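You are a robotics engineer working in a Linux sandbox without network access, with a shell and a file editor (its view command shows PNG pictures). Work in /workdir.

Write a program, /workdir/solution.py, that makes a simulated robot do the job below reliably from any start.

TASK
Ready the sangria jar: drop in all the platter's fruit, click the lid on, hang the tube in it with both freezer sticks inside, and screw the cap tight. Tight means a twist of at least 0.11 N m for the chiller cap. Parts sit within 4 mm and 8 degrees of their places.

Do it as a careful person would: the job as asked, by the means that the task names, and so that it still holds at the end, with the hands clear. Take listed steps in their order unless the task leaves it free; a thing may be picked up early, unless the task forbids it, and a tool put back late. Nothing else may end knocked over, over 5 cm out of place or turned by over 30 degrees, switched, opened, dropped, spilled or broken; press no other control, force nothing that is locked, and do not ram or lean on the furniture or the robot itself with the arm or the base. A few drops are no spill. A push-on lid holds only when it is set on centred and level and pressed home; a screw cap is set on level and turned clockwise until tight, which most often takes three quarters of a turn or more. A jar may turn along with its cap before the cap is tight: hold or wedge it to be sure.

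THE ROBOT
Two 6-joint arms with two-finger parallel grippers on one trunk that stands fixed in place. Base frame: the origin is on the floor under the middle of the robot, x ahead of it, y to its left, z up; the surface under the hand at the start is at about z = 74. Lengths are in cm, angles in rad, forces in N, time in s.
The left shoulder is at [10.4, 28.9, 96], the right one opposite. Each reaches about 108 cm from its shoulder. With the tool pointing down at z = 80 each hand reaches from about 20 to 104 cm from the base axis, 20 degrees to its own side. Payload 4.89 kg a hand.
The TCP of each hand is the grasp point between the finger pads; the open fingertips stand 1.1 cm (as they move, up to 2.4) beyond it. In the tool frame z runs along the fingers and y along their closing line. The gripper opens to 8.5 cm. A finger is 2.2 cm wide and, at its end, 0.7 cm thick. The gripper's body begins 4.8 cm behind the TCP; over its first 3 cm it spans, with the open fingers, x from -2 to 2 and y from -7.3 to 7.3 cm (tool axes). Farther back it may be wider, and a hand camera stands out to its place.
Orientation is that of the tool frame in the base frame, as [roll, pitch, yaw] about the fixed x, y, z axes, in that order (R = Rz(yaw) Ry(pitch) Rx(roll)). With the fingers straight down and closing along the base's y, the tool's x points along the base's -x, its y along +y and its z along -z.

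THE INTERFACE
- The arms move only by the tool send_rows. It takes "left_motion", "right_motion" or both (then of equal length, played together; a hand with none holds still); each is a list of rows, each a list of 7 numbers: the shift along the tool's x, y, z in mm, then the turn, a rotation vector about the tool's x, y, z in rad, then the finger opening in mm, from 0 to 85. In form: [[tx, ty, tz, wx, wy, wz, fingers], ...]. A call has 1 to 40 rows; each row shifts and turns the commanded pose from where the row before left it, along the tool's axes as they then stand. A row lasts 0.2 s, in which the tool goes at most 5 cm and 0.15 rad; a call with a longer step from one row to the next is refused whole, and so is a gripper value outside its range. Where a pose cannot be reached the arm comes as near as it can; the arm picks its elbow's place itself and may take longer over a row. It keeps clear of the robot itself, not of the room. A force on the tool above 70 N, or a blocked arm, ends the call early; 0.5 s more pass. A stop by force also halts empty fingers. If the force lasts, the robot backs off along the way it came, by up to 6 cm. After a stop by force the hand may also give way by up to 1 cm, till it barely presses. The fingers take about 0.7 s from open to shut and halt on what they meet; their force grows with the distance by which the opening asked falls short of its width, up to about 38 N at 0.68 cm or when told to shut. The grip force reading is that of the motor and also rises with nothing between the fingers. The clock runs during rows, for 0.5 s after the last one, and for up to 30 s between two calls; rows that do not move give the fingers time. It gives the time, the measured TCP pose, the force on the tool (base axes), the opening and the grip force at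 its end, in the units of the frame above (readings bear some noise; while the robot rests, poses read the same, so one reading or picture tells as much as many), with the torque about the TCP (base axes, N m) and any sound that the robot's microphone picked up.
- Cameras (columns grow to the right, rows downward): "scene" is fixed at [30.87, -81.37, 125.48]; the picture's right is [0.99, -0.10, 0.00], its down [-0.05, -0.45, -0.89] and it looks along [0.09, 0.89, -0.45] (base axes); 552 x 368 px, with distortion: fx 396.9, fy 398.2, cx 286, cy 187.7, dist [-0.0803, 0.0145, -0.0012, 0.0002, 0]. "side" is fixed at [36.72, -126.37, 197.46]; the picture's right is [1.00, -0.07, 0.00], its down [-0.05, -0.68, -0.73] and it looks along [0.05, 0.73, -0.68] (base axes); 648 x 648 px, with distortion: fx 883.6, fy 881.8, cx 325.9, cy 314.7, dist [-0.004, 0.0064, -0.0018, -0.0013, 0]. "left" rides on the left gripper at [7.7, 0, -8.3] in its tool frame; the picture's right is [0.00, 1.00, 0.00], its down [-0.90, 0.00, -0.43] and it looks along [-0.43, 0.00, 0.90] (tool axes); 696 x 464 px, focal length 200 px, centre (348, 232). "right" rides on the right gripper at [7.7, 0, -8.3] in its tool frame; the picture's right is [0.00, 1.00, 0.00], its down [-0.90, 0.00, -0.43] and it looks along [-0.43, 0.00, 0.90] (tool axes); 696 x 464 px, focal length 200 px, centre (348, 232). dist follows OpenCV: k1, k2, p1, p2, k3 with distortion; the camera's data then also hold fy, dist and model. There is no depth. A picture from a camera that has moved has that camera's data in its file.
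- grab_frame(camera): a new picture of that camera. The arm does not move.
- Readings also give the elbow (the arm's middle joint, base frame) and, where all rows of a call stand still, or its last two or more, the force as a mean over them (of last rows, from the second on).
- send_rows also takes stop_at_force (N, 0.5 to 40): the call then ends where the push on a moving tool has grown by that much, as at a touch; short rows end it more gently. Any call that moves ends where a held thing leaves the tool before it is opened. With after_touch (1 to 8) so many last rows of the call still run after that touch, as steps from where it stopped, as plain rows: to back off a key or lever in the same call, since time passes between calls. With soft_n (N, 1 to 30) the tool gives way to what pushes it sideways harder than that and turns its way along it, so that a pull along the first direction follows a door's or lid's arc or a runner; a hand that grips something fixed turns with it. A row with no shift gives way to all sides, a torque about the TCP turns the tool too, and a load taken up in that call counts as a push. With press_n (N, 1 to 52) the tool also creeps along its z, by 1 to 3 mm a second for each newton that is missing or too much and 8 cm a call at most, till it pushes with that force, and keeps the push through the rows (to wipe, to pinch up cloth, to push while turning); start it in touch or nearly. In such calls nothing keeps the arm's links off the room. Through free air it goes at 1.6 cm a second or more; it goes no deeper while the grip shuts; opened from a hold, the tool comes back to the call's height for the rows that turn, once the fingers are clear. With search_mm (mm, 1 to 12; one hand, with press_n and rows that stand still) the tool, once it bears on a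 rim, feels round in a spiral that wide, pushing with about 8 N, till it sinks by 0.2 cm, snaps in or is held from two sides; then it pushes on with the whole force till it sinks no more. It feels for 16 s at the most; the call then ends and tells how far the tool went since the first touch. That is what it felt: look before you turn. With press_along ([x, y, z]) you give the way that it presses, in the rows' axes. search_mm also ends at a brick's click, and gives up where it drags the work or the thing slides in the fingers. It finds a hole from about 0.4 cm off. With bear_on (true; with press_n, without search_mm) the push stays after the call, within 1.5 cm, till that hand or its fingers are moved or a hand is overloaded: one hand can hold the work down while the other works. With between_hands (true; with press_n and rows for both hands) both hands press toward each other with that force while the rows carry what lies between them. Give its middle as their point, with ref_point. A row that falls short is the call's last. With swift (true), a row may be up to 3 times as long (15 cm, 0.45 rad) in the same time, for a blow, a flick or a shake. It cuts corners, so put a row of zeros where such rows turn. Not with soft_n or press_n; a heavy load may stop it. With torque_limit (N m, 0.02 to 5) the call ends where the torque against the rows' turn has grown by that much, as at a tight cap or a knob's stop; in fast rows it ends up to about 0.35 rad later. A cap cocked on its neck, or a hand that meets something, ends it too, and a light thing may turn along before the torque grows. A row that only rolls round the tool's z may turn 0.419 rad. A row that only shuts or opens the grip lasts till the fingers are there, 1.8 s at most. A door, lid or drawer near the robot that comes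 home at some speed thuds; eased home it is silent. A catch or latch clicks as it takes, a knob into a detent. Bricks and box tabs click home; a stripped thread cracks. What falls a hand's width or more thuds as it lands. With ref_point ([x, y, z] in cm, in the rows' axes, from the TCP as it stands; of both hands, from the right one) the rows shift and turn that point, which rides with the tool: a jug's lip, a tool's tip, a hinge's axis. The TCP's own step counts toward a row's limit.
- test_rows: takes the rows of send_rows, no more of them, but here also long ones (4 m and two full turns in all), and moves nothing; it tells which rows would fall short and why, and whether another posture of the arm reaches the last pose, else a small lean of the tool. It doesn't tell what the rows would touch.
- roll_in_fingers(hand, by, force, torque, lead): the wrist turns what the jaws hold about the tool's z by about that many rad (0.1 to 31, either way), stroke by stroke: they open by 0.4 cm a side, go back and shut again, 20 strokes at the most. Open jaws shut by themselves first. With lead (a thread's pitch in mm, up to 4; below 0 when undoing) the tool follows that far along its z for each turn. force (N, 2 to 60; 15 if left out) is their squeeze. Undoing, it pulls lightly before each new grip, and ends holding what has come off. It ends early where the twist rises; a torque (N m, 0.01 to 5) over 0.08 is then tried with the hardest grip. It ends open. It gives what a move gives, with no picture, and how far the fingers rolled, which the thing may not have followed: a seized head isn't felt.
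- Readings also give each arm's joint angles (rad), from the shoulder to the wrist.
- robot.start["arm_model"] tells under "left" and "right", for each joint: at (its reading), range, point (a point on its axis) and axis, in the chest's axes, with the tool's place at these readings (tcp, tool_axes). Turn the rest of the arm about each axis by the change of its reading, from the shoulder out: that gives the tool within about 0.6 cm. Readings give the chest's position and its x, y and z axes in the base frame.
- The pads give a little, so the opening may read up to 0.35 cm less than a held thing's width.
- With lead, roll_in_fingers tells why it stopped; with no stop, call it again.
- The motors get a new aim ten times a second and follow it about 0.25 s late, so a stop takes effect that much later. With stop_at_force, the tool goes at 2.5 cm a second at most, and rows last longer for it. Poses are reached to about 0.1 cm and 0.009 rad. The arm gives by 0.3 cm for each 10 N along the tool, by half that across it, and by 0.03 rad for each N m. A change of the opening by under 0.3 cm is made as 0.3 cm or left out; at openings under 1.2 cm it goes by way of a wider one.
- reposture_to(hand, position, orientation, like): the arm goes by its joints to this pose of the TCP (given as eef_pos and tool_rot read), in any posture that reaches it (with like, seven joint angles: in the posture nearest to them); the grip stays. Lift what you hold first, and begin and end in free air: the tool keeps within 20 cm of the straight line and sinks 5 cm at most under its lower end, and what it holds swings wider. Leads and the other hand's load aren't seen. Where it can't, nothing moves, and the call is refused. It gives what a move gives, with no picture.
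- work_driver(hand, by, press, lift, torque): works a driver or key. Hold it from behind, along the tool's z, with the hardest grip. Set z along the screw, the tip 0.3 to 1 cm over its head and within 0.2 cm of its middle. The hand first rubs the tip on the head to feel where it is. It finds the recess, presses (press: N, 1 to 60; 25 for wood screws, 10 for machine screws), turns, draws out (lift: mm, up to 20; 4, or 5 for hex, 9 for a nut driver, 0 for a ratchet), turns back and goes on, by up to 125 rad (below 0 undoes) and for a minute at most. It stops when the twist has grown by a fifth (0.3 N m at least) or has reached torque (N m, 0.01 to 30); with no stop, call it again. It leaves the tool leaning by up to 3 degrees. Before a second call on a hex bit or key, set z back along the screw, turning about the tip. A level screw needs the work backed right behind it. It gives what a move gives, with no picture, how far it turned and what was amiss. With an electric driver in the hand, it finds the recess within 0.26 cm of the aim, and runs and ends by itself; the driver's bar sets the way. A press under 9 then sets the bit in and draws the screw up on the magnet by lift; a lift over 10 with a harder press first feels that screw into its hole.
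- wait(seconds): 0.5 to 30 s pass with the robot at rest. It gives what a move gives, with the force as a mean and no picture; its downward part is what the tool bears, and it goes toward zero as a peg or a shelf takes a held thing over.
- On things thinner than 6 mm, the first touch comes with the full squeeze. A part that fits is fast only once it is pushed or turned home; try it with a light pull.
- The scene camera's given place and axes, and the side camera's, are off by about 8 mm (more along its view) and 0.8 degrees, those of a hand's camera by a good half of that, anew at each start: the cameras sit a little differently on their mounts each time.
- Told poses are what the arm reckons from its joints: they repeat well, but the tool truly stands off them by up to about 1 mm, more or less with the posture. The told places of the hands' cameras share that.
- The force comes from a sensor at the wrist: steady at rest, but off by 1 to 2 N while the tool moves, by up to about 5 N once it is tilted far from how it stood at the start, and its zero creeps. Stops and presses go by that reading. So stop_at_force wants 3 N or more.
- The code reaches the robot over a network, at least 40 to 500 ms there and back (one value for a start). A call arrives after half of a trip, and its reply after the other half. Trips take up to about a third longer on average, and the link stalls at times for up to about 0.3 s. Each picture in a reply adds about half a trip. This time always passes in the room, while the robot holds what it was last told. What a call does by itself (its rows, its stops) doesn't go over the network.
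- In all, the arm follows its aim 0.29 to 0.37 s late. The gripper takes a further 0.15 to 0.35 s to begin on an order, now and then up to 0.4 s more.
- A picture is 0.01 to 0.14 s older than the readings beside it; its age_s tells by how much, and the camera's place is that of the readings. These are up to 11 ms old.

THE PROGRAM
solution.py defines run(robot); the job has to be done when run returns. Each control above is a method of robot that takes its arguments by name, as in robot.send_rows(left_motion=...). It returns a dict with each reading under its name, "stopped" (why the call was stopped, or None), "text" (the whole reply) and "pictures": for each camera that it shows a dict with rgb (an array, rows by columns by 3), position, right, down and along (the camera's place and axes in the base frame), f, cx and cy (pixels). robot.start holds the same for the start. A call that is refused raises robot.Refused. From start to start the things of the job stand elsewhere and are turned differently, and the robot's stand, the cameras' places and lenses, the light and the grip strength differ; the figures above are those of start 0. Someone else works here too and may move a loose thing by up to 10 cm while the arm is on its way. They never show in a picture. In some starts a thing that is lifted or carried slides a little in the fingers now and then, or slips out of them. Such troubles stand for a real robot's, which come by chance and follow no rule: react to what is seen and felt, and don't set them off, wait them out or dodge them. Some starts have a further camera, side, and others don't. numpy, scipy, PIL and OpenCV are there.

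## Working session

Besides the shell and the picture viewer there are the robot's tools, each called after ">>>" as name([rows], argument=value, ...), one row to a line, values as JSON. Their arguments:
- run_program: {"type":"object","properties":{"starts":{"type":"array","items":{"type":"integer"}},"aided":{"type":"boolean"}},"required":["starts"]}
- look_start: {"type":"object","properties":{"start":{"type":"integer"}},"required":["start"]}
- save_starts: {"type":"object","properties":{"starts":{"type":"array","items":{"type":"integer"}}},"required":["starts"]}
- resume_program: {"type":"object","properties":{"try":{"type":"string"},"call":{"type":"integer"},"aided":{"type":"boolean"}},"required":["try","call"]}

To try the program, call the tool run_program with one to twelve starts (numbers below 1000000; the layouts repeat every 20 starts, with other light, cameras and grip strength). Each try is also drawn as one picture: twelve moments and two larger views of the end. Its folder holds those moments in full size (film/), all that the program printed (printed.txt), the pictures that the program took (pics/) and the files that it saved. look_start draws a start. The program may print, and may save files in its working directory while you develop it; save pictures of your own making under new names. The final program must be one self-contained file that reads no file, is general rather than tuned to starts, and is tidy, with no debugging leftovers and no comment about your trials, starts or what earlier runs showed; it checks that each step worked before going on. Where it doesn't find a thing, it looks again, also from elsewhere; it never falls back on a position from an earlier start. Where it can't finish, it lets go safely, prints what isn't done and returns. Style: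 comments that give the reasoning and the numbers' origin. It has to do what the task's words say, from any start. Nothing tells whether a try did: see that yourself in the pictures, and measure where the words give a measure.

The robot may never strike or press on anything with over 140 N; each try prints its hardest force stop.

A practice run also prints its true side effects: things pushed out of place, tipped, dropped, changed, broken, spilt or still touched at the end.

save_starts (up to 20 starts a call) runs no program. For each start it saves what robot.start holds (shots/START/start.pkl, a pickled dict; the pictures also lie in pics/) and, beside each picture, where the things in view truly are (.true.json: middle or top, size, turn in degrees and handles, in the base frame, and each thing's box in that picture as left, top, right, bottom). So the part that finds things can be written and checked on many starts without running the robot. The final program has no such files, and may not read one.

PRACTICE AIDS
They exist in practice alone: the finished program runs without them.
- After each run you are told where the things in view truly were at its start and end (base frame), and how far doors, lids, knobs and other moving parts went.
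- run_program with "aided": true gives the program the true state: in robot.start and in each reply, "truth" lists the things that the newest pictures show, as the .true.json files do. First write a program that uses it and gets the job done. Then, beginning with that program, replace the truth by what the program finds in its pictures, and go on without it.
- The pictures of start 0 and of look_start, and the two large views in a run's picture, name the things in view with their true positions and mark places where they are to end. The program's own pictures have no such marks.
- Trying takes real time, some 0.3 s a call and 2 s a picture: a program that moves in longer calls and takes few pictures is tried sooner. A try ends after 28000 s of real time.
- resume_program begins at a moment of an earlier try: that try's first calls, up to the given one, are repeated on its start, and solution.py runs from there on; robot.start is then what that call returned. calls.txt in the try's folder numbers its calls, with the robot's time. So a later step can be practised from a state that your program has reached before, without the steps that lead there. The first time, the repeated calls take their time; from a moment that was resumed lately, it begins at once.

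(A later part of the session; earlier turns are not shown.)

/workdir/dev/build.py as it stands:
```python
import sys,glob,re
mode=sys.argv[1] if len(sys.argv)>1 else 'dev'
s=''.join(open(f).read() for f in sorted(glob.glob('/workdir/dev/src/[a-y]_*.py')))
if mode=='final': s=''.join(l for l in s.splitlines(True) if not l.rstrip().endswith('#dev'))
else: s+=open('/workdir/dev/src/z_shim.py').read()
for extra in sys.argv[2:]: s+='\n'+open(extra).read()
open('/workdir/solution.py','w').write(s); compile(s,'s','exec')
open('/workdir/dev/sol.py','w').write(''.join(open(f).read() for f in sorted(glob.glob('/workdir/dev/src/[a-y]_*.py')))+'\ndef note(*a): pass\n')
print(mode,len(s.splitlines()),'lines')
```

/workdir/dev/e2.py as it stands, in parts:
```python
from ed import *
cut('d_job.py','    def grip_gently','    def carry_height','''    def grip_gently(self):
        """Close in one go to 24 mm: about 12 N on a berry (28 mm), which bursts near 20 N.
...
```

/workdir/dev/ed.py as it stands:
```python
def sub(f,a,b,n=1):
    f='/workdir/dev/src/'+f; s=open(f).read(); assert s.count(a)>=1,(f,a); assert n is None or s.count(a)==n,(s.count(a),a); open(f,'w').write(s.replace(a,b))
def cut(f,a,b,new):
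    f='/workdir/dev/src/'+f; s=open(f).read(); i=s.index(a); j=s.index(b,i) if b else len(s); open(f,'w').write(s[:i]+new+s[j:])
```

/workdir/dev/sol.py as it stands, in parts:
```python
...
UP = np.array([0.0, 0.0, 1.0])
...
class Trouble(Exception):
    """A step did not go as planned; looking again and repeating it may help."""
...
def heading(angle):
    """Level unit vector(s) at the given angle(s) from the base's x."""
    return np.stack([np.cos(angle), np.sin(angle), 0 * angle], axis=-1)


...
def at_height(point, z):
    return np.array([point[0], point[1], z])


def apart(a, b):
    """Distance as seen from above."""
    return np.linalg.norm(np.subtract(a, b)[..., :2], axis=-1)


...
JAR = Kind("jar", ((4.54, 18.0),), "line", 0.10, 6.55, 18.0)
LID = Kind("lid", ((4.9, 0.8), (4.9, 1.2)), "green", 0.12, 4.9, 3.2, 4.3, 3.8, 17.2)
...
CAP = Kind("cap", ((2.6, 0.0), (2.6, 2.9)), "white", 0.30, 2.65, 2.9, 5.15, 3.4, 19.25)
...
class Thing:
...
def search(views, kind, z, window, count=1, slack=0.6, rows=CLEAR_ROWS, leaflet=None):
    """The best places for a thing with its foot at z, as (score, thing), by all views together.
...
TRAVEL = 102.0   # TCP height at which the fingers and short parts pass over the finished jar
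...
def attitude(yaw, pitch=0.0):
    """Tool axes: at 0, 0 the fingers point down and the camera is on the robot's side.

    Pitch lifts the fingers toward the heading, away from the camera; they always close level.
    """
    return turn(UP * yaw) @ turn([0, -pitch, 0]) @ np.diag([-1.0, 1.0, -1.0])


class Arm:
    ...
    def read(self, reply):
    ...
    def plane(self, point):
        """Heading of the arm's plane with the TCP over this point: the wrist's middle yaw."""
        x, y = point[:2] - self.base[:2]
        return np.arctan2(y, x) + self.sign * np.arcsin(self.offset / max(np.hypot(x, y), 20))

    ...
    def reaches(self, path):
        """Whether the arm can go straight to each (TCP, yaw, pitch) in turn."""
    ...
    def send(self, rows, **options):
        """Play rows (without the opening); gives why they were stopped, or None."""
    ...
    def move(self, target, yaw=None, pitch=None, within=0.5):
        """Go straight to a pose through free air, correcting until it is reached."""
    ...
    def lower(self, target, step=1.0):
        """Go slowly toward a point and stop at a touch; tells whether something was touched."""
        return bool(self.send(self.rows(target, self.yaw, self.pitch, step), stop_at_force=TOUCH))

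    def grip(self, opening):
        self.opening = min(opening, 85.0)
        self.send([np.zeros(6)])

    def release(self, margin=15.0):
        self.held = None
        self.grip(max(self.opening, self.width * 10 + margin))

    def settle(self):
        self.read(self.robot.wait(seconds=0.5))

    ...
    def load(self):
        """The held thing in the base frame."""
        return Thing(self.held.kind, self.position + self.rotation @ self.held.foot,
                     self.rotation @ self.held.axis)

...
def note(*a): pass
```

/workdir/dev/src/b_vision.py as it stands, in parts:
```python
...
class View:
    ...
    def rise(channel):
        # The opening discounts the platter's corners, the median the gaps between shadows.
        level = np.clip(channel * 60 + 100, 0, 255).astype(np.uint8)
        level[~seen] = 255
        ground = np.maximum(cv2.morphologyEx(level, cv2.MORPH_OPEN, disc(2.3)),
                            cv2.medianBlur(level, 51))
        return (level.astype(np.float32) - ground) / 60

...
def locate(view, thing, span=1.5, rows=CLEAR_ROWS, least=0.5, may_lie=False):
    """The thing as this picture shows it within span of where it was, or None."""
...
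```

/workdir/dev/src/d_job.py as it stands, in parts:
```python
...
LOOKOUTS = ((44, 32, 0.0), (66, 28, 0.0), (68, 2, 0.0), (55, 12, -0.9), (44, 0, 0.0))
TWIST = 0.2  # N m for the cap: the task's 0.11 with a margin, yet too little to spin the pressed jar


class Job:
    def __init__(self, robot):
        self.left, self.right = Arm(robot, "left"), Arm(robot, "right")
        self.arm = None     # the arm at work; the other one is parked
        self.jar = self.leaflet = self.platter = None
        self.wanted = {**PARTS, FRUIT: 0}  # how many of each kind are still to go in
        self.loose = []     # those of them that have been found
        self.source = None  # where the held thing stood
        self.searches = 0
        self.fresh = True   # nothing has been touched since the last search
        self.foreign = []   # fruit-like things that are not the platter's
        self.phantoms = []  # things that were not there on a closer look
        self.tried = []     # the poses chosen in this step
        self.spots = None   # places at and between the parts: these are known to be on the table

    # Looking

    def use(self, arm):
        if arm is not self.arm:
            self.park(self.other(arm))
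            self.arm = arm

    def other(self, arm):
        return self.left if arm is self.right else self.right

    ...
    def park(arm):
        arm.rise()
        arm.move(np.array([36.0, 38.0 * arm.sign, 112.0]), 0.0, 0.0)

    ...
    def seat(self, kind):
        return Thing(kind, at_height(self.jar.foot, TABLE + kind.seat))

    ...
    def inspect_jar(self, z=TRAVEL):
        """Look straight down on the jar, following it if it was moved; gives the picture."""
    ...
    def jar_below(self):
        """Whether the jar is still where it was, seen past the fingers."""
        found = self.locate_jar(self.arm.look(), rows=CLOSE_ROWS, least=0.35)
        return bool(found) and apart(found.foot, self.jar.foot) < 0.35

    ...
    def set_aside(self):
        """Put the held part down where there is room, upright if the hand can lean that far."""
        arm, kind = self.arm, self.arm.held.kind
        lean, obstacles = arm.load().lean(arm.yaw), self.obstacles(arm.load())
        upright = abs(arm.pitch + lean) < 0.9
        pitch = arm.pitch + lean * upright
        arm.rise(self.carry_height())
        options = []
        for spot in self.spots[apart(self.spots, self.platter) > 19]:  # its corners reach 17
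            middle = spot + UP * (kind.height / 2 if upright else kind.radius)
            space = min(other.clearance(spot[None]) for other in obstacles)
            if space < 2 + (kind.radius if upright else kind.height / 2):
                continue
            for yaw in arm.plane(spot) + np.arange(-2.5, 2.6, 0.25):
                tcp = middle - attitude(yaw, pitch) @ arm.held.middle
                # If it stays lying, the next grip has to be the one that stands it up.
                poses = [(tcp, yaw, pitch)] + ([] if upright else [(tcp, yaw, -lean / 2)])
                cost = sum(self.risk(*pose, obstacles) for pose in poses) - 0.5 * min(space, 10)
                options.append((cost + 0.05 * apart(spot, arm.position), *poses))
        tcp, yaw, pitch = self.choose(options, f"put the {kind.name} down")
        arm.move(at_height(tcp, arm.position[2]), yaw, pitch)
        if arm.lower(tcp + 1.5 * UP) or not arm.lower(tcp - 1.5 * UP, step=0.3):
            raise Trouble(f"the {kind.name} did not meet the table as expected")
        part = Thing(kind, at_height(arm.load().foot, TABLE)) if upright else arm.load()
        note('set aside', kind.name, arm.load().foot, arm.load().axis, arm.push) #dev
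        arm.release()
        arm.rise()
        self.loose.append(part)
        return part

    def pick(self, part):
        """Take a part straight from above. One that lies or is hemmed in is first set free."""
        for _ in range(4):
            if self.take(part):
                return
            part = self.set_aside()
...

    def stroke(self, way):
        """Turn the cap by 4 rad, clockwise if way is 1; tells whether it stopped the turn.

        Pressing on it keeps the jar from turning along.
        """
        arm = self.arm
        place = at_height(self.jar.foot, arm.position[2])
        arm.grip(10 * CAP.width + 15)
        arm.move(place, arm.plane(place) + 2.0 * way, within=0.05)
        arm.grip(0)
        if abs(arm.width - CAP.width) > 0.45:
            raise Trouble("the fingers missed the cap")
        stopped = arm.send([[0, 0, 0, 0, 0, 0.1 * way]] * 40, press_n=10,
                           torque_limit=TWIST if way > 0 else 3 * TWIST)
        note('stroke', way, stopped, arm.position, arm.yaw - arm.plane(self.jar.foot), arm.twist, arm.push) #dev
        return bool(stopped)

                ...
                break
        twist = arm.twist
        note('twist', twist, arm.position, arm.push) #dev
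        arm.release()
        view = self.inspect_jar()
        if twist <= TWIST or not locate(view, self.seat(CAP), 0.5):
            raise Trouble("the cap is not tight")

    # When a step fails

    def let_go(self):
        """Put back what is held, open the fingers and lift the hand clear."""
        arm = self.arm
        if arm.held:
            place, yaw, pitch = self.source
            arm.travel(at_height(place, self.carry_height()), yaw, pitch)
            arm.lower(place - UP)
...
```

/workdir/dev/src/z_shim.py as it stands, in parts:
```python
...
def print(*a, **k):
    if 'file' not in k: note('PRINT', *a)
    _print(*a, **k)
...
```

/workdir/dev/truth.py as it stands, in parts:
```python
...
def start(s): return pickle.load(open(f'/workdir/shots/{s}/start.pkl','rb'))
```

```bash
cd /workdir/dev; cp -r src src_v3; python - <<'E'
from ed import *
sub('d_job.py','''TWIST = 0.2  # N m for the cap: the task's 0.11 with a margin, yet too little to spin the pressed jar
''','''TIGHT = 0.11  # N m for the cap, by the task; it gets twice that while the lid is held
''')
sub('d_job.py','''        self.spots = None   # places at and between the parts: these are known to be on the table
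''','''        self.spots = None   # places at and between the parts: these are known to be on the table
        self.way_out = None  # where the other hand draws back to, while it holds the lid
''')
cut('d_job.py','    def stroke(self, way):','    # When a step fails','''    def grip_cap(self, yaw):
        arm = self.arm
        arm.grip(10 * CAP.width + 15)
        arm.move(at_height(self.jar.foot, arm.position[2]), yaw, within=0.05)
        arm.grip(0)
        if abs(arm.width - CAP.width) > 0.45:
            raise Trouble("the fingers missed the cap")

    def stroke(self, way):
        """Turn the cap by up to 4 rad, clockwise if way is 1; gives how far it went.

        Pressing on it makes the hand follow the thread, and keeps the jar from turning along.
        """
        arm = self.arm
        self.grip_cap(arm.plane(self.jar.foot) + 2.0 * way)
        before = arm.yaw
        stopped = arm.send([[0, 0, 0, 0, 0, 0.1 * way]] * 40, press_n=10,
                           torque_limit=TIGHT if way > 0 else 5 * TIGHT)
        note('stroke', way, stopped, arm.position, arm.yaw - arm.plane(self.jar.foot), arm.twist, arm.push) #dev
        return before - arm.yaw, bool(stopped)

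    def run_cap_down(self):
        turned = 0.0
        for _ in range(9):
            angle, stopped = self.stroke(1)
            turned += angle
            if stopped and turned > np.pi:
                return
            if stopped:  # within half a turn, it is cocked rather than tight: turn it back
                self.stroke(-1)
                turned = 0.0
        raise Trouble("the cap does not run down its thread")

    def hold_lid(self):
        """Press the other hand's fingertips on the lid's flange, right over the jar's rim.

        The lid is only pushed on, and by itself turns along at little over the twist needed.
        Leaning by 1 rad, the fingers clear the cap by 6 mm and the wrist clears the leaflet.
        """
        helper, pitch = self.other(self.arm), 1.0
        for yaw in self.arm.sign * np.array([1.4, 1.6, 1.2, 1.8, 2.0]):
            rotation = attitude(yaw, pitch)
            spot = self.seat(LID).foot + UP * LID.rings[-1][1] - 4.45 * heading(yaw)
            tcp = spot - rotation @ [1.1, 0.0, 2.4]  # the fingertips' lower corner touches
            outside = tcp + 1.5 * UP - 6 * rotation[:, 2]
            if helper.reaches([(place, yaw, pitch) for place in (outside, tcp + 1.5 * UP, tcp)]):
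                break
        else:
            return
        helper.grip(0)
        helper.move(outside, yaw, pitch)
        self.way_out = outside
        blocked = helper.lower(tcp + 1.5 * UP)
        helper.move(tcp + 1.0 * UP, within=0.05)
        if blocked or not helper.lower(tcp - 0.7 * UP, step=0.3):
            raise Trouble("the other hand missed the lid")
        note('lid touched', yaw, helper.position - tcp, helper.reply[helper.side + '_wrist_force']) #dev
        helper.send([np.zeros(6)] * 6, press_n=15, bear_on=True,
                    press_along=(rotation.T @ -UP).tolist())
        note('lid held', helper.position - tcp, helper.reply[helper.side + '_wrist_force']) #dev

    def screw_cap(self):
        # The left hand turns if it can: holding the lid, it would get near the wall on its side.
        left, right = (apart(self.jar.foot, arm.base) for arm in (self.left, self.right))
        self.use(self.left if left < max(right, 82) else self.right)
        arm = self.arm
        arm.opening = 10 * CAP.width + 15
        self.inspect_jar()
        arm.move(at_height(self.jar.foot, TRAVEL), arm.plane(self.jar.foot) + 2.0)
        if not self.jar_below() or arm.lower(self.seat(CAP).foot + UP * (CAP.grip + 0.6)):
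            raise Trouble("the fingers missed the cap")
        self.run_cap_down()
        # The fingers now stand before and behind the cap, with the camera off the other hand.
        self.grip_cap(0.2 - 1.55 * arm.sign)
        self.hold_lid()
        # A stop by torque springs back, so the twist is built up in small steps and read at rest.
        arm.settle()
        slack, twist = arm.twist, 0.0
        for _ in range(25):
            arm.send([[0, 0, 0, 0, 0, 0.02]] + [np.zeros(6)] * 3)
            twist = arm.twist - slack
            note('twist', twist, slack, arm.position, arm.yaw, arm.reply[arm.side + '_wrist_force'], arm.reply[self.other(arm).side + '_wrist_force']) #dev
            if twist > 2 * TIGHT:
                break
        self.let_go()
        if twist < 1.3 * TIGHT or not locate(self.inspect_jar(), self.seat(CAP), 0.5):
            raise Trouble("the cap is not tight")

''')
sub('d_job.py','''        arm.release()
        arm.rise()

    def persist''','''        arm.release()
        if self.way_out is not None:
            helper = self.other(arm)
            helper.move(helper.position + 1.5 * UP)
            helper.move(self.way_out)
            self.way_out = None
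            self.park(helper)
        arm.rise()

    def persist''')
E
grep -n "def calibrate" -A32 src/b_vision.py; grep -n "#41[0-9] \|#39[0-9] \|#38[0-9] \|calibrated" ../runs/028_start24/log.txt | cut -c1-200; sed -n 380,400p ../runs/028_start24/calls.txt | cut -c1-150
```

```text
337:def calibrate(views, things, mount):
338-    """Correct a camera's mount, in place, until its views agree on where the things are.
339-
340-    Gives the number of sightings that then agree to within a pixel.
341-    """
342-    if not things:
343-        return 0
344-    heads = np.array([UP * thing.kind.rings[-1][1] for thing in things])
345-    feet = np.array([thing.foot for thing in things])
346-    for span in (2.0, 0.8):
347-        sightings = []
348-        for view in views:
349-            for i, thing in enumerate(things):
350-                if view.shows(feet[i] + heads[i], margin=15):
351-                    found = locate(view, Thing(thing.kind, feet[i]), span)
352-                    if found:
353-                        sightings.append((view, i, view.project(found.foot + heads[i])))
354-
355-        def misfit(x):
356-            points = np.c_[x[6:].reshape(-1, 2), feet[:, 2]] + heads
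357-            # Against 0.3 px of noise, a mount is off by about 0.5 cm and 0.01 rad.
358-            return np.concatenate([view.project(points[i], x[:6]) - pixel
359-                                   for view, i, pixel in sightings]
360-                                  + [0.3 * x[:3] / 0.5, 0.3 * x[3:6] / 0.01,
361-                                     0.01 * (x[6:] - feet[:, :2].ravel())])
362-
363-        result = least_squares(misfit, np.r_[mount, feet[:, :2].ravel()], loss="cauchy",
364-                               f_scale=span / 2, x_scale="jac")
365-        mount[:], feet[:, :2] = result.x[:6], result.x[6:].reshape(-1, 2)
366-    errors = np.linalg.norm(result.fun[:2 * len(sightings)].reshape(-1, 2), axis=1)
367-    note('calibrated', mount[:3], np.degrees(mount[3:]), len(errors), np.percentile(np.r_[0, errors], [50, 90]), np.sum(errors < 0.8)) #dev
368-    return np.sum(errors < 0.8)
369-
53:41 calibrated [-0.51  0.49  0.57] [-0.28  0.    0.02] 12 [0.07 0.23] 11
96:41 calibrated [-0.14 -0.19  0.24] [ 0.09 -0.12  0.08] 19 [0.13 0.48] 19
189:68 calibrated [-0.18 -0.09  0.18] [ 0.16 -0.19  0.04] 39 [0.19 0.49] 38
258:93 calibrated [-0.51  0.44  0.57] [-0.3   0.08  0.  ] 27 [0.14 0.35] 26
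597:635   > #380 insert.aim.move r [55.12, -7.15, 100.08] [3.138, -0.016, 2.33] w 5.17 27.80 F [0.4, 0.9, 0.1] M -0.01  
600:639   > #383 install.insert.lower r [55.07, -7.06, 97.44] [3.138, -0.014, 2.33] w 5.17 27.70 F [-1.2, 2.6, 0.6] M 0.00  STOP stopped in row 10 (right hand): the force on the tool changed by as muc
602:641   > #384 install.release.grip r [55.08, -7.2, 97.47] [3.138, -0.014, 2.33] w 6.41 0.00 F [0.0, 0.9, 0.2] M -0.01  
603:642   > #385 travel.rise.move r [55.06, -7.2, 101.97] [3.138, -0.014, 2.33] w 6.41 0.00 F [0.2, 0.3, -0.6] M -0.03  
604:643   > #386 inspect_jar.travel.move r [59.94, -12.21, 101.99] [-3.136, -0.004, 2.321] w 6.41 0.10 F [0.1, 0.6, 0.3] M -0.01  
608:646   > #389 inspect_jar.travel.move r [59.93, -12.22, 101.98] [-3.137, -0.002, 2.33] w 6.68 0.10 F [0.1, 0.9, -0.2] M 0.00  
611:654   > #392 persist.screw_cap.move r [55.16, -7.05, 102.04] [-3.135, -0.002, -0.75] w 6.68 0.00 F [0.1, 0.5, 0.0] M -0.02  
614:658   > #395 persist.screw_cap.lower r [55.15, -7.13, 97.23] [3.14, -0.003, -0.752] w 6.68 0.20 F [0.4, 0.5, 0.2] M 0.01  
615:659   > #396 screw_cap.stroke.grip r [55.14, -7.13, 97.23] [3.14, -0.003, -0.752] w 6.68 0.00 F [0.5, 0.7, 0.3] M 0.00  
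616:660   > #397 screw_cap.stroke.move r [55.14, -7.13, 97.23] [3.14, -0.003, -0.752] w 6.68 0.10 F [0.5, 0.7, 0.2] M 0.00  
617:662   > #398 screw_cap.stroke.grip r [55.06, -7.06, 97.26] [-3.142, -0.003, -0.754] w 5.24 27.30 F [0.4, 0.7, 0.3] M 0.01  
618:671   > #399 persist.screw_cap.stroke r [55.11, -7.1, 97.0] [3.141, 0.005, 1.527] w 5.24 27.60 F [-1.1, 0.1, 9.2] M 0.01  
632:715   > #410 screw_cap.stroke.grip r [55.11, -7.06, 96.51] [-3.141, 0.002, 1.52] w 6.71 0.10 F [0.6, 0.3, -0.4] M -0.01  
633:722   > #411 screw_cap.stroke.move r [55.08, -7.07, 96.05] [-3.135, -0.002, -0.75] w 6.71 0.00 F [0.6, 0.0, -0.4] M -0.03  
634:723   > #412 screw_cap.stroke.move r [55.16, -7.11, 96.54] [3.14, -0.004, -0.752] w 6.71 0.10 F [0.7, 0.4, -0.7] M -0.02  
635:724   > #413 screw_cap.stroke.move r [55.16, -7.11, 96.55] [3.138, 0.005, -0.761] w 6.71 0.00 F [0.3, 0.6, -0.8] M -0.02  
636:726   > #414 screw_cap.stroke.grip r [55.16, -7.12, 96.56] [3.138, 0.005, -0.761] w 5.20 27.20 F [0.2, 0.7, -0.7] M -0.02  
637:728   > #415 persist.screw_cap.stroke r [55.12, -7.12, 96.46] [3.138, 0.005, -1.459] w 5.11 26.10 F [0.7, 0.0, -0.7] M -0.11  STOP stopped in row 9 (right hand): the torque grew by the amount aske
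639:730   > #416 run.persist.screw_cap r [55.13, -7.11, 96.46] [3.14, 0.004, -1.461] w 5.11 26.00 F [-2.2, -1.3, 14.8] M 0.07  
640:732   > #417 run.persist.screw_cap r [55.13, -7.11, 96.45] [3.14, 0.004, -1.476] w 5.11 25.90 F [-2.1, -1.0, 14.6] M 0.08  
641:733   > #418 run.persist.screw_cap r [55.13, -7.11, 96.45] [3.14, 0.003, -1.491] w 5.11 26.60 F [-2.1, -1.1, 14.9] M 0.10  
642:735   > #419 run.persist.screw_cap r [55.13, -7.11, 96.45] [3.14, 0.003, -1.506] w 5.11 26.50 F [-2.5, -1.7, 15.0] M 0.13  
380 635.4 s send_rows
381 636.5 s wait
382 636.6 s grab_frame
383 639.3 s send_rows
384 640.9 s send_rows
385 642.1 s send_rows
386 643.3 s send_rows
387 644.5 s wait
388 644.6 s grab_frame
389 646.4 s send_rows
390 647.5 s wait
391 647.7 s grab_frame
392 653.6 s send_rows
393 654.8 s wait
394 654.9 s grab_frame
395 657.7 s send_rows
396 658.7 s send_rows
397 659.8 s send_rows
398 662.0 s send_rows
399 670.8 s send_rows
400 672.7 s send_rows
```

```bash
cd /workdir/dev; python - <<'E'
from ed import *
sub('d_job.py','''        helper.move(outside, yaw, pitch)
        self.way_out = outside
        blocked = helper.lower(tcp + 1.5 * UP)
        helper.move(tcp + 1.0 * UP, within=0.05)
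        if blocked or not helper.lower(tcp - 0.7 * UP, step=0.3):
''','''        helper.move(outside, yaw, pitch, within=0.05)
        self.way_out = outside
        if helper.lower(tcp + UP) or not helper.lower(tcp - 0.7 * UP, step=0.3):
''')
sub('d_job.py','''for place in (outside, tcp + 1.5 * UP, tcp)]''','''for place in (outside, tcp + UP, tcp)]''')
sub('d_job.py','''outside = tcp + 1.5 * UP - 6''','''outside = tcp + UP - 6''')
sub('d_job.py','''helper.move(helper.position + 1.5 * UP)''','''helper.move(helper.position + UP)''')
E
cat > mkres.py <<'E'
"""mkres.py TRY : writes x_res.py that resumes at the start of screw_cap"""
import sys,re,pickle,numpy as np
d=sys.argv[1]; s=int(d.split('start')[1])
L=open(f'/workdir/runs/{d}/log.txt').read().splitlines()
C=[l for l in L if ' calibrated [' in l][-2:]
M={}
for h,l in zip(('right','left'),C):
    a=re.findall(r'\[([^]]*)\]',l); M[h]=np.r_[np.array(a[0].split(),float),np.radians(np.array(a[1].split(),float))].tolist()
i=next(k for k,l in enumerate(L) if 'persist.screw_cap.move' in l)
j=max(k for k in range(i) if '> #' in L[k]); call=int(re.search(r'#(\d+)',L[j])[1]); side={'r':'right','l':'left'}[L[j].split()[4]]
jar=eval(re.search(r'\[[^]]*\]',L[i])[0])[:2]
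st=pickle.load(open(f'/workdir/shots/{s%20}/start.pkl','rb'))
am={h:{'point':np.array(st['arm_model'][h]['point']).tolist()} for h in M}
open('x_res.py','w').write(f'''
def _run(robot):
    robot.start = dict(robot.start); robot.start['arm_model'] = {am}; robot.start['chest position'] = {list(st['chest position'])}
    job = Job(robot); M = {M}
    for h in M: getattr(job, h).mount[:] = M[h]
    job.arm = job.{side}; job.jar = Thing(JAR, np.array([{jar[0]}, {jar[1]}, 74.])); job.wanted = {{k: 0 for k in job.wanted}}
    job.platter = np.array([50, 30, 74.])
    def yaws():
        T = robot.grab_frame(camera='scene').get('truth', [])
        print({{t['name'].split()[-1]: t['yaw'] for t in T if t['name'].split()[-1] in ('jar', 'lid', 'tube', 'cap')}})
    old_hold, old_go = job.hold_lid, job.let_go
    def hold(): yaws(); old_hold(); yaws()
    def go(): yaws(); old_go(); yaws()
    job.hold_lid, job.let_go = hold, go
    yaws()
    print(job.persist(job.screw_cap)); old_go(); job.park(job.arm)
''')
print(d,'call',call,side,jar)
E
python mkres.py 028_start24; python build.py dev x_res.py
```

```text
028_start24 call 389 right [55.16, -7.05]
dev 1374 lines
```

>>> resume_program(try="028_start24", call=389, aided=true)

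```text
start 24: the program ran to its end; ended at 782 s after 61 calls; force stops 0; side effects: none; picture: runs/032_start24/film.png
truly, at the start (base frame, cm): sangria jar middle [55.1, -7.1, 83.0], turned 50.0 degrees; orange chunk middle [51.2, 39.0, 75.7], turned -131.0 degrees; orange chunk middle [59.4, 26.5, 75.7], turned 111.0 degrees; orange chunk middle [65.3, 33.4, 75.7], turned -120.0 degrees; apple chunk middle [52.0, 33.0, 75.7], turned 87.0 degrees; apple chunk middle [58.2, 39.8, 75.7], turned 70.0 degrees; small strawberry middle [52.5, 25.9, 75.9], turned -161.0 degrees; small strawberry middle [58.7, 32.9, 75.9], turned -91.0 degrees; small strawberry middle [64.8, 40.9, 75.9], turned 48.0 degrees; chiller tube middle [36.9, 5.5, 79.3], turned 7.0 degrees; freezer stick middle [50.8, -20.8, 76.4], turned 109.0 degrees; freezer stick middle [59.6, -31.3, 76.4], turned 32.0 degrees; jar lid middle [38.9, -8.3, 75.6], turned 92.0 degrees; chiller cap middle [40.6, -22.5, 75.4], turned 70.0 degrees; fruit platter middle [58.6, 33.2, 74.7], turned -88.0 degrees; leaflet middle [79.3, -12.7, 87.3], turned -89.0 degrees
truly, at the end (base frame, cm): sangria jar middle [55.1, -7.1, 83.0], turned 50.0 degrees; orange chunk middle [59.3, -7.4, 76.9], turned -48.0 degrees; orange chunk middle [54.6, -9.4, 76.0], turned 127.0 degrees; orange chunk middle [53.0, -11.0, 78.1], turned -5.0 degrees; apple chunk middle [58.8, -5.8, 75.8], turned 104.0 degrees; apple chunk middle [56.8, -7.7, 77.7], turned 6.0 degrees; small strawberry middle [58.3, -10.0, 76.2], turned 152.0 degrees; small strawberry middle [54.4, -6.3, 76.2], turned -143.0 degrees; small strawberry middle [51.4, -7.7, 76.1], turned -105.0 degrees; chiller tube middle [55.1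, -7.1, 90.5], turned -42.0 degrees; freezer stick middle [55.1, -7.0, 88.0], turned 57.0 degrees; freezer stick middle [55.2, -7.1, 92.8], turned -82.0 degrees; jar lid middle [55.1, -7.1, 92.8], turned 46.0 degrees; chiller cap middle [55.1, -7.1, 94.7], turned 17.0 degrees; spritzer glass middle [38.5, -52.5, 78.2], turned -90.0 degrees; spritzer glass middle [49.5, -52.5, 78.2], turned -90.0 degrees
{'jar': 50.0, 'tube': -42.0, 'lid': 46.0, 'cap': 26.0}
{'jar': 50.0, 'tube': -42.0, 'lid': 46.0, 'cap': 20.0}
{'jar': 50.0, 'tube': -42.0, 'lid': 46.0, 'cap': 20.0}
{'jar': 50.0, 'tube': -42.0, 'lid': 46.0, 'cap': 17.0}
{'jar': 50.0, 'tube': -42.0, 'lid': 46.0, 'cap': 17.0}
True
```

```bash
cd /workdir; cut -c1-210 runs/032_start24/log.txt | sed 's/stopped in row \([0-9]*\).*/STOP\1/' | grep -v locate | tail -52; ls runs/032_start24/film
```

```text
703   > #20 stroke.grip_cap.move l [55.15, -7.09, 96.38] [3.136, 0.005, -1.733] w 6.64 0.10 F [-0.7, -0.7, -0.3] M 0.02  
704   > #21 stroke.grip_cap.move l [55.1, -7.09, 96.76] [-3.138, 0.002, -1.724] w 6.64 0.00 F [-0.2, -0.3, -0.5] M 0.01  
705   > #22 stroke.grip_cap.move l [55.12, -7.07, 96.86] [-3.138, 0.002, -1.724] w 6.64 0.10 F [-1.0, -0.2, -1.0] M 0.00  
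708   > #23 stroke.grip_cap.grip l [55.14, -7.05, 96.88] [-3.14, -0.003, -1.725] w 5.27 27.30 F [-0.5, 0.3, -0.8] M 0.02  
716   > #24 screw_cap.run_cap_down.stroke l [55.12, -7.12, 96.64] [3.14, 0.004, 0.56] w 5.27 27.70 F [-3.1, -0.3, 9.1] M 0.03  
716 stroke 1 None [55.12 -7.12 96.64] -2.00 0.03 9.10
718   > #25 stroke.grip_cap.grip l [55.11, -7.12, 96.64] [3.14, 0.004, 0.557] w 6.68 0.00 F [-0.7, 0.6, -0.6] M 0.01  
725   > #26 stroke.grip_cap.move l [55.08, -7.07, 96.12] [3.136, 0.005, -1.73] w 6.68 0.00 F [-0.5, 0.3, -1.1] M 0.03  
726   > #27 stroke.grip_cap.move l [55.21, -7.05, 96.62] [-3.134, 0.009, -1.73] w 6.68 0.00 F [-0.7, 0.3, -0.9] M 0.00  
727   > #28 stroke.grip_cap.move l [55.16, -7.14, 96.64] [-3.138, 0.002, -1.721] w 6.68 0.10 F [-0.9, -0.6, -0.8] M 0.02  
729   > #29 stroke.grip_cap.grip l [55.14, -7.12, 96.66] [-3.138, 0.002, -1.721] w 5.24 27.40 F [-0.8, -0.4, -0.6] M 0.01  
732   > #30 screw_cap.run_cap_down.stroke l [55.15, -7.12, 96.61] [-3.14, 0.001, -2.395] w 5.24 28.00 F [0.4, 0.5, 0.8] M -0.14  STOP STOP9
732 stroke 1 STOP9
733   > #31 screw_cap.grip_cap.grip l [55.15, -7.11, 96.61] [-3.14, 0.002, -2.388] w 6.68 0.00 F [-0.2, 0.4, -0.2] M 0.00  
737   > #32 screw_cap.grip_cap.move l [55.14, -7.1, 96.61] [-3.14, 0.003, 1.79] w 6.68 0.10 F [0.0, 0.2, -0.2] M 0.00  
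740   > #33 screw_cap.grip_cap.grip l [55.16, -7.1, 96.62] [-3.14, 0.003, 1.79] w 5.24 27.30 F [0.0, 0.6, -0.2] M 0.01  
740   > pic 3 hold
740 PRINT {'jar': 50.0, 'tube': -42.0, 'lid': 46.0, 'cap': 20.0}
740   > test every row is in reach
742   > #36 hold.hold_lid.grip r [36.0, -37.94, 111.87] [-3.141, 0.009, 3.14] w 0.00 22.80 F [0.1, 0.4, -0.3] M -0.02  
745   > #37 hold.hold_lid.move r [53.33, -17.83, 98.85] [-3.136, 1.0, -1.74] w 0.00 22.80 F [0.3, 2.8, 1.6] M -0.10  
746   > #38 hold.hold_lid.move r [53.24, -17.89, 98.83] [3.131, 1.005, -1.745] w 0.00 22.90 F [0.7, 3.0, 1.7] M -0.06  
747   > #39 hold.hold_lid.move r [53.31, -17.79, 98.92] [3.14, 0.993, -1.747] w 0.00 22.90 F [0.7, 2.8, 1.3] M -0.06  
751   > #40 hold.hold_lid.lower r [54.08, -12.81, 95.6] [3.14, 0.993, -1.745] w 0.00 22.50 F [0.4, 2.6, 1.7] M -0.08  
752   > #41 hold.hold_lid.lower r [54.15, -12.87, 94.75] [3.14, 0.995, -1.747] w 0.00 18.40 F [1.1, 3.1, 2.9] M -0.01  STOP STOP6
752 lid touched 1.40 [0.01 0.   0.13] [1.1, 3.1, 2.9]
754   > #42 screw_cap.hold.hold_lid r [54.14, -12.89, 94.72] [-3.128, 1.002, -1.733] w 0.00 17.50 F [-1.4, 3.6, 16.1] M -0.04  
754 lid held [ 0.   -0.02  0.1 ] [-1.4, 3.6, 16.1]
754   > pic 4 hold
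754 PRINT {'jar': 50.0, 'tube': -42.0, 'lid': 46.0, 'cap': 20.0}
757   > #45 _run.persist.screw_cap l [55.16, -7.1, 96.62] [-3.14, 0.002, 1.777] w 5.24 27.70 F [0.9, -0.1, -0.4] M 0.13  
757 twist 0.12 0.01 [55.16 -7.1  96.62] -1.36 [0.9, -0.1, -0.4] [-0.9, 3.3, 15.8]
759   > #46 _run.persist.screw_cap l [55.16, -7.1, 96.62] [-3.14, 0.002, 1.756] w 5.24 27.40 F [1.1, 0.2, -0.2] M 0.18  
759 twist 0.17 0.01 [55.16 -7.1  96.62] -1.39 [1.1, 0.2, -0.2] [-1.0, 3.6, 15.5]
761   > #47 _run.persist.screw_cap l [55.16, -7.1, 96.62] [-3.14, 0.001, 1.737] w 5.24 27.60 F [1.2, -0.4, -1.5] M 0.26  
761 twist 0.25 0.01 [55.16 -7.1  96.62] -1.40 [1.2, -0.4, -1.5] [-0.7, 3.6, 15.5]
761   > pic 5 go
761 PRINT {'jar': 50.0, 'tube': -42.0, 'lid': 46.0, 'cap': 17.0}
762   > #49 let_go.release.grip l [55.08, -7.07, 96.62] [-3.14, 0.002, 1.731] w 6.77 0.10 F [0.2, 0.3, -0.5] M 0.02  
763   > #50 go.let_go.move r [54.15, -12.9, 95.21] [-3.14, 0.997, -1.742] w 0.00 22.20 F [1.0, 2.7, 1.3] M -0.03  
764   > #51 go.let_go.move r [54.14, -12.91, 95.73] [3.13, 1.0, -1.754] w 0.00 23.50 F [0.9, 3.1, 1.4] M -0.05  
765   > #52 go.let_go.move r [53.21, -17.83, 98.89] [-3.135, 1.003, -1.742] w 0.00 22.40 F [1.1, 3.2, 1.6] M -0.02  
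766   > #53 park.rise.move r [53.24, -17.83, 101.97] [-3.136, 1.0, -1.742] w 0.00 22.60 F [0.6, 3.3, 1.3] M -0.07  
770   > #54 let_go.park.move r [36.09, -37.99, 112.04] [3.14, 0.004, -3.138] w 0.00 22.60 F [0.9, 0.9, -0.2] M -0.02  
771   > #55 let_go.rise.move l [55.1, -7.08, 102.02] [-3.14, 0.002, 1.731] w 6.77 0.10 F [-0.7, -0.2, -0.5] M 0.01  
771   > pic 6 go
771 PRINT {'jar': 50.0, 'tube': -42.0, 'lid': 46.0, 'cap': 17.0}
775   > #57 inspect_jar.travel.move l [60.88, -3.02, 102.01] [-3.136, 0.0, -2.528] w 6.77 0.00 F [-0.5, -0.5, -0.5] M 0.01  
777   > pic 7 inspect_jar
777 PRINT True
778   > #60 let_go.release.grip l [60.87, -3.03, 102.01] [-3.136, 0.0, -2.528] w 8.24 0.10 F [-0.7, -0.1, -0.5] M 0.00  
782   > #61 _run.park.move l [36.01, 37.92, 112.22] [-3.138, 0.002, 3.141] w 8.24 0.00 F [-0.4, -0.1, -0.6] M 0.02  
00_0s.png
01_40s.png
02_75s.png
03_111s.png
04_164s.png
05_209s.png
06_298s.png
07_382s.png
08_535s.png
09_725s.png
10_755s.png
11_782s.png
```

View /workdir/runs/032_start24/film.png

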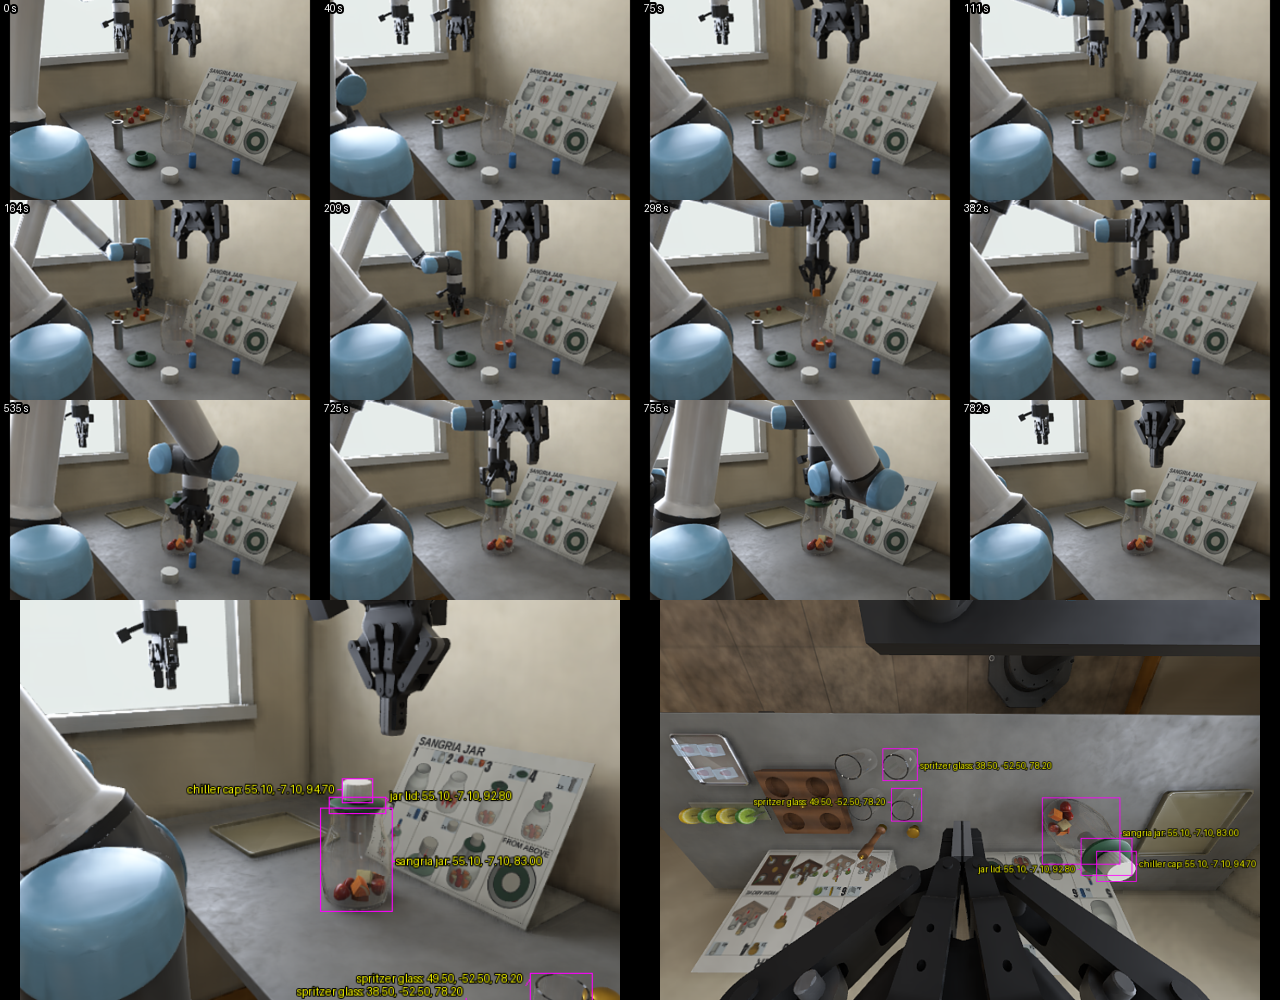

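```bash
cd /workdir; ls runs | tr '\n' ' '; echo; for f in runs/*/log.txt; do n=$(grep -n "slipped" $f | head -3 | cut -d: -f1); for k in $n; do echo "== $f"; sed -n "$((k-12)),${k}p" $f | grep "> #\|PRINT" | tail -4 | cut -c1-230; done; done 2>/dev/null | head -120
```

```text
002_start11 003_start0 004_start0 005_start0 006_start0 006_start1 006_start2 007_start0 008_start0 009_start0 010_start0 011_start0 012_start1 012_start2 012_start3 012_start4 012_start5 012_start6 013_start10 013_start11 013_start12 013_start13 013_start7 013_start8 013_start9 014_start14 015_start14 016_start15 016_start16 016_start17 016_start18 017_start20 017_start21 017_start22 017_start23 018_start22 019_start22 020_start14 020_start22 020_start23 021_start22 022_start22 022_start23 023_start22 024_start0 025_start0 025_start1 025_start2 026_start2 026_start3 026_start5 026_start6 026_start7 026_start8 027_start3 027_start5 027_start6 027_start8 028_start24 028_start25 028_start26 028_start27 028_start28 028_start29 028_start30 028_start31 028_start32 028_start33 028_start34 028_start35 029_start24 030_start11 031_start11 032_start24 
== runs/017_start20/log.txt
515   > #308 install.pick.lower r [56.02, 6.22, 85.32] [3.14, 0.003, 3.11] w 5.92 0.10 F [0.1, 0.4, 0.5] M 0.02  
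519   > #311 install.pick.grip r [56.01, 6.22, 85.35] [3.14, 0.003, 3.11] w 4.17 22.10 F [0.1, 0.3, 0.3] M 0.02  
520   > #312 pick.rise.move r [56.02, 6.22, 102.12] [-3.138, 0.005, 3.11] w 0.77 2.20 F [-0.1, -0.2, -0.5] M 0.01  STOP stopped in row 5 (right hand): the held thing left the tool; the commanded pose is now the measured one
520 PRINT trying again: it slipped out of the fingers
== runs/028_start29/log.txt
562   > #286 pick.take.lower r [65.16, -13.86, 85.3] [-3.138, 0.005, -3.105] w 5.92 0.00 F [0.2, -0.6, -0.1] M 0.03  
567   > #289 pick.take.grip r [65.17, -13.87, 85.32] [-3.138, 0.005, -3.105] w 4.17 36.70 F [0.2, -0.7, -0.1] M 0.03  
568   > #290 travel.rise.move r [65.2, -13.88, 100.06] [3.138, 0.005, -3.105] w 0.00 2.10 F [-0.1, -0.3, -0.6] M 0.04  STOP stopped in row 4 (right hand): the held thing left the tool; the commanded pose is now the measured one
568 PRINT trying again: it slipped out of the fingers
```

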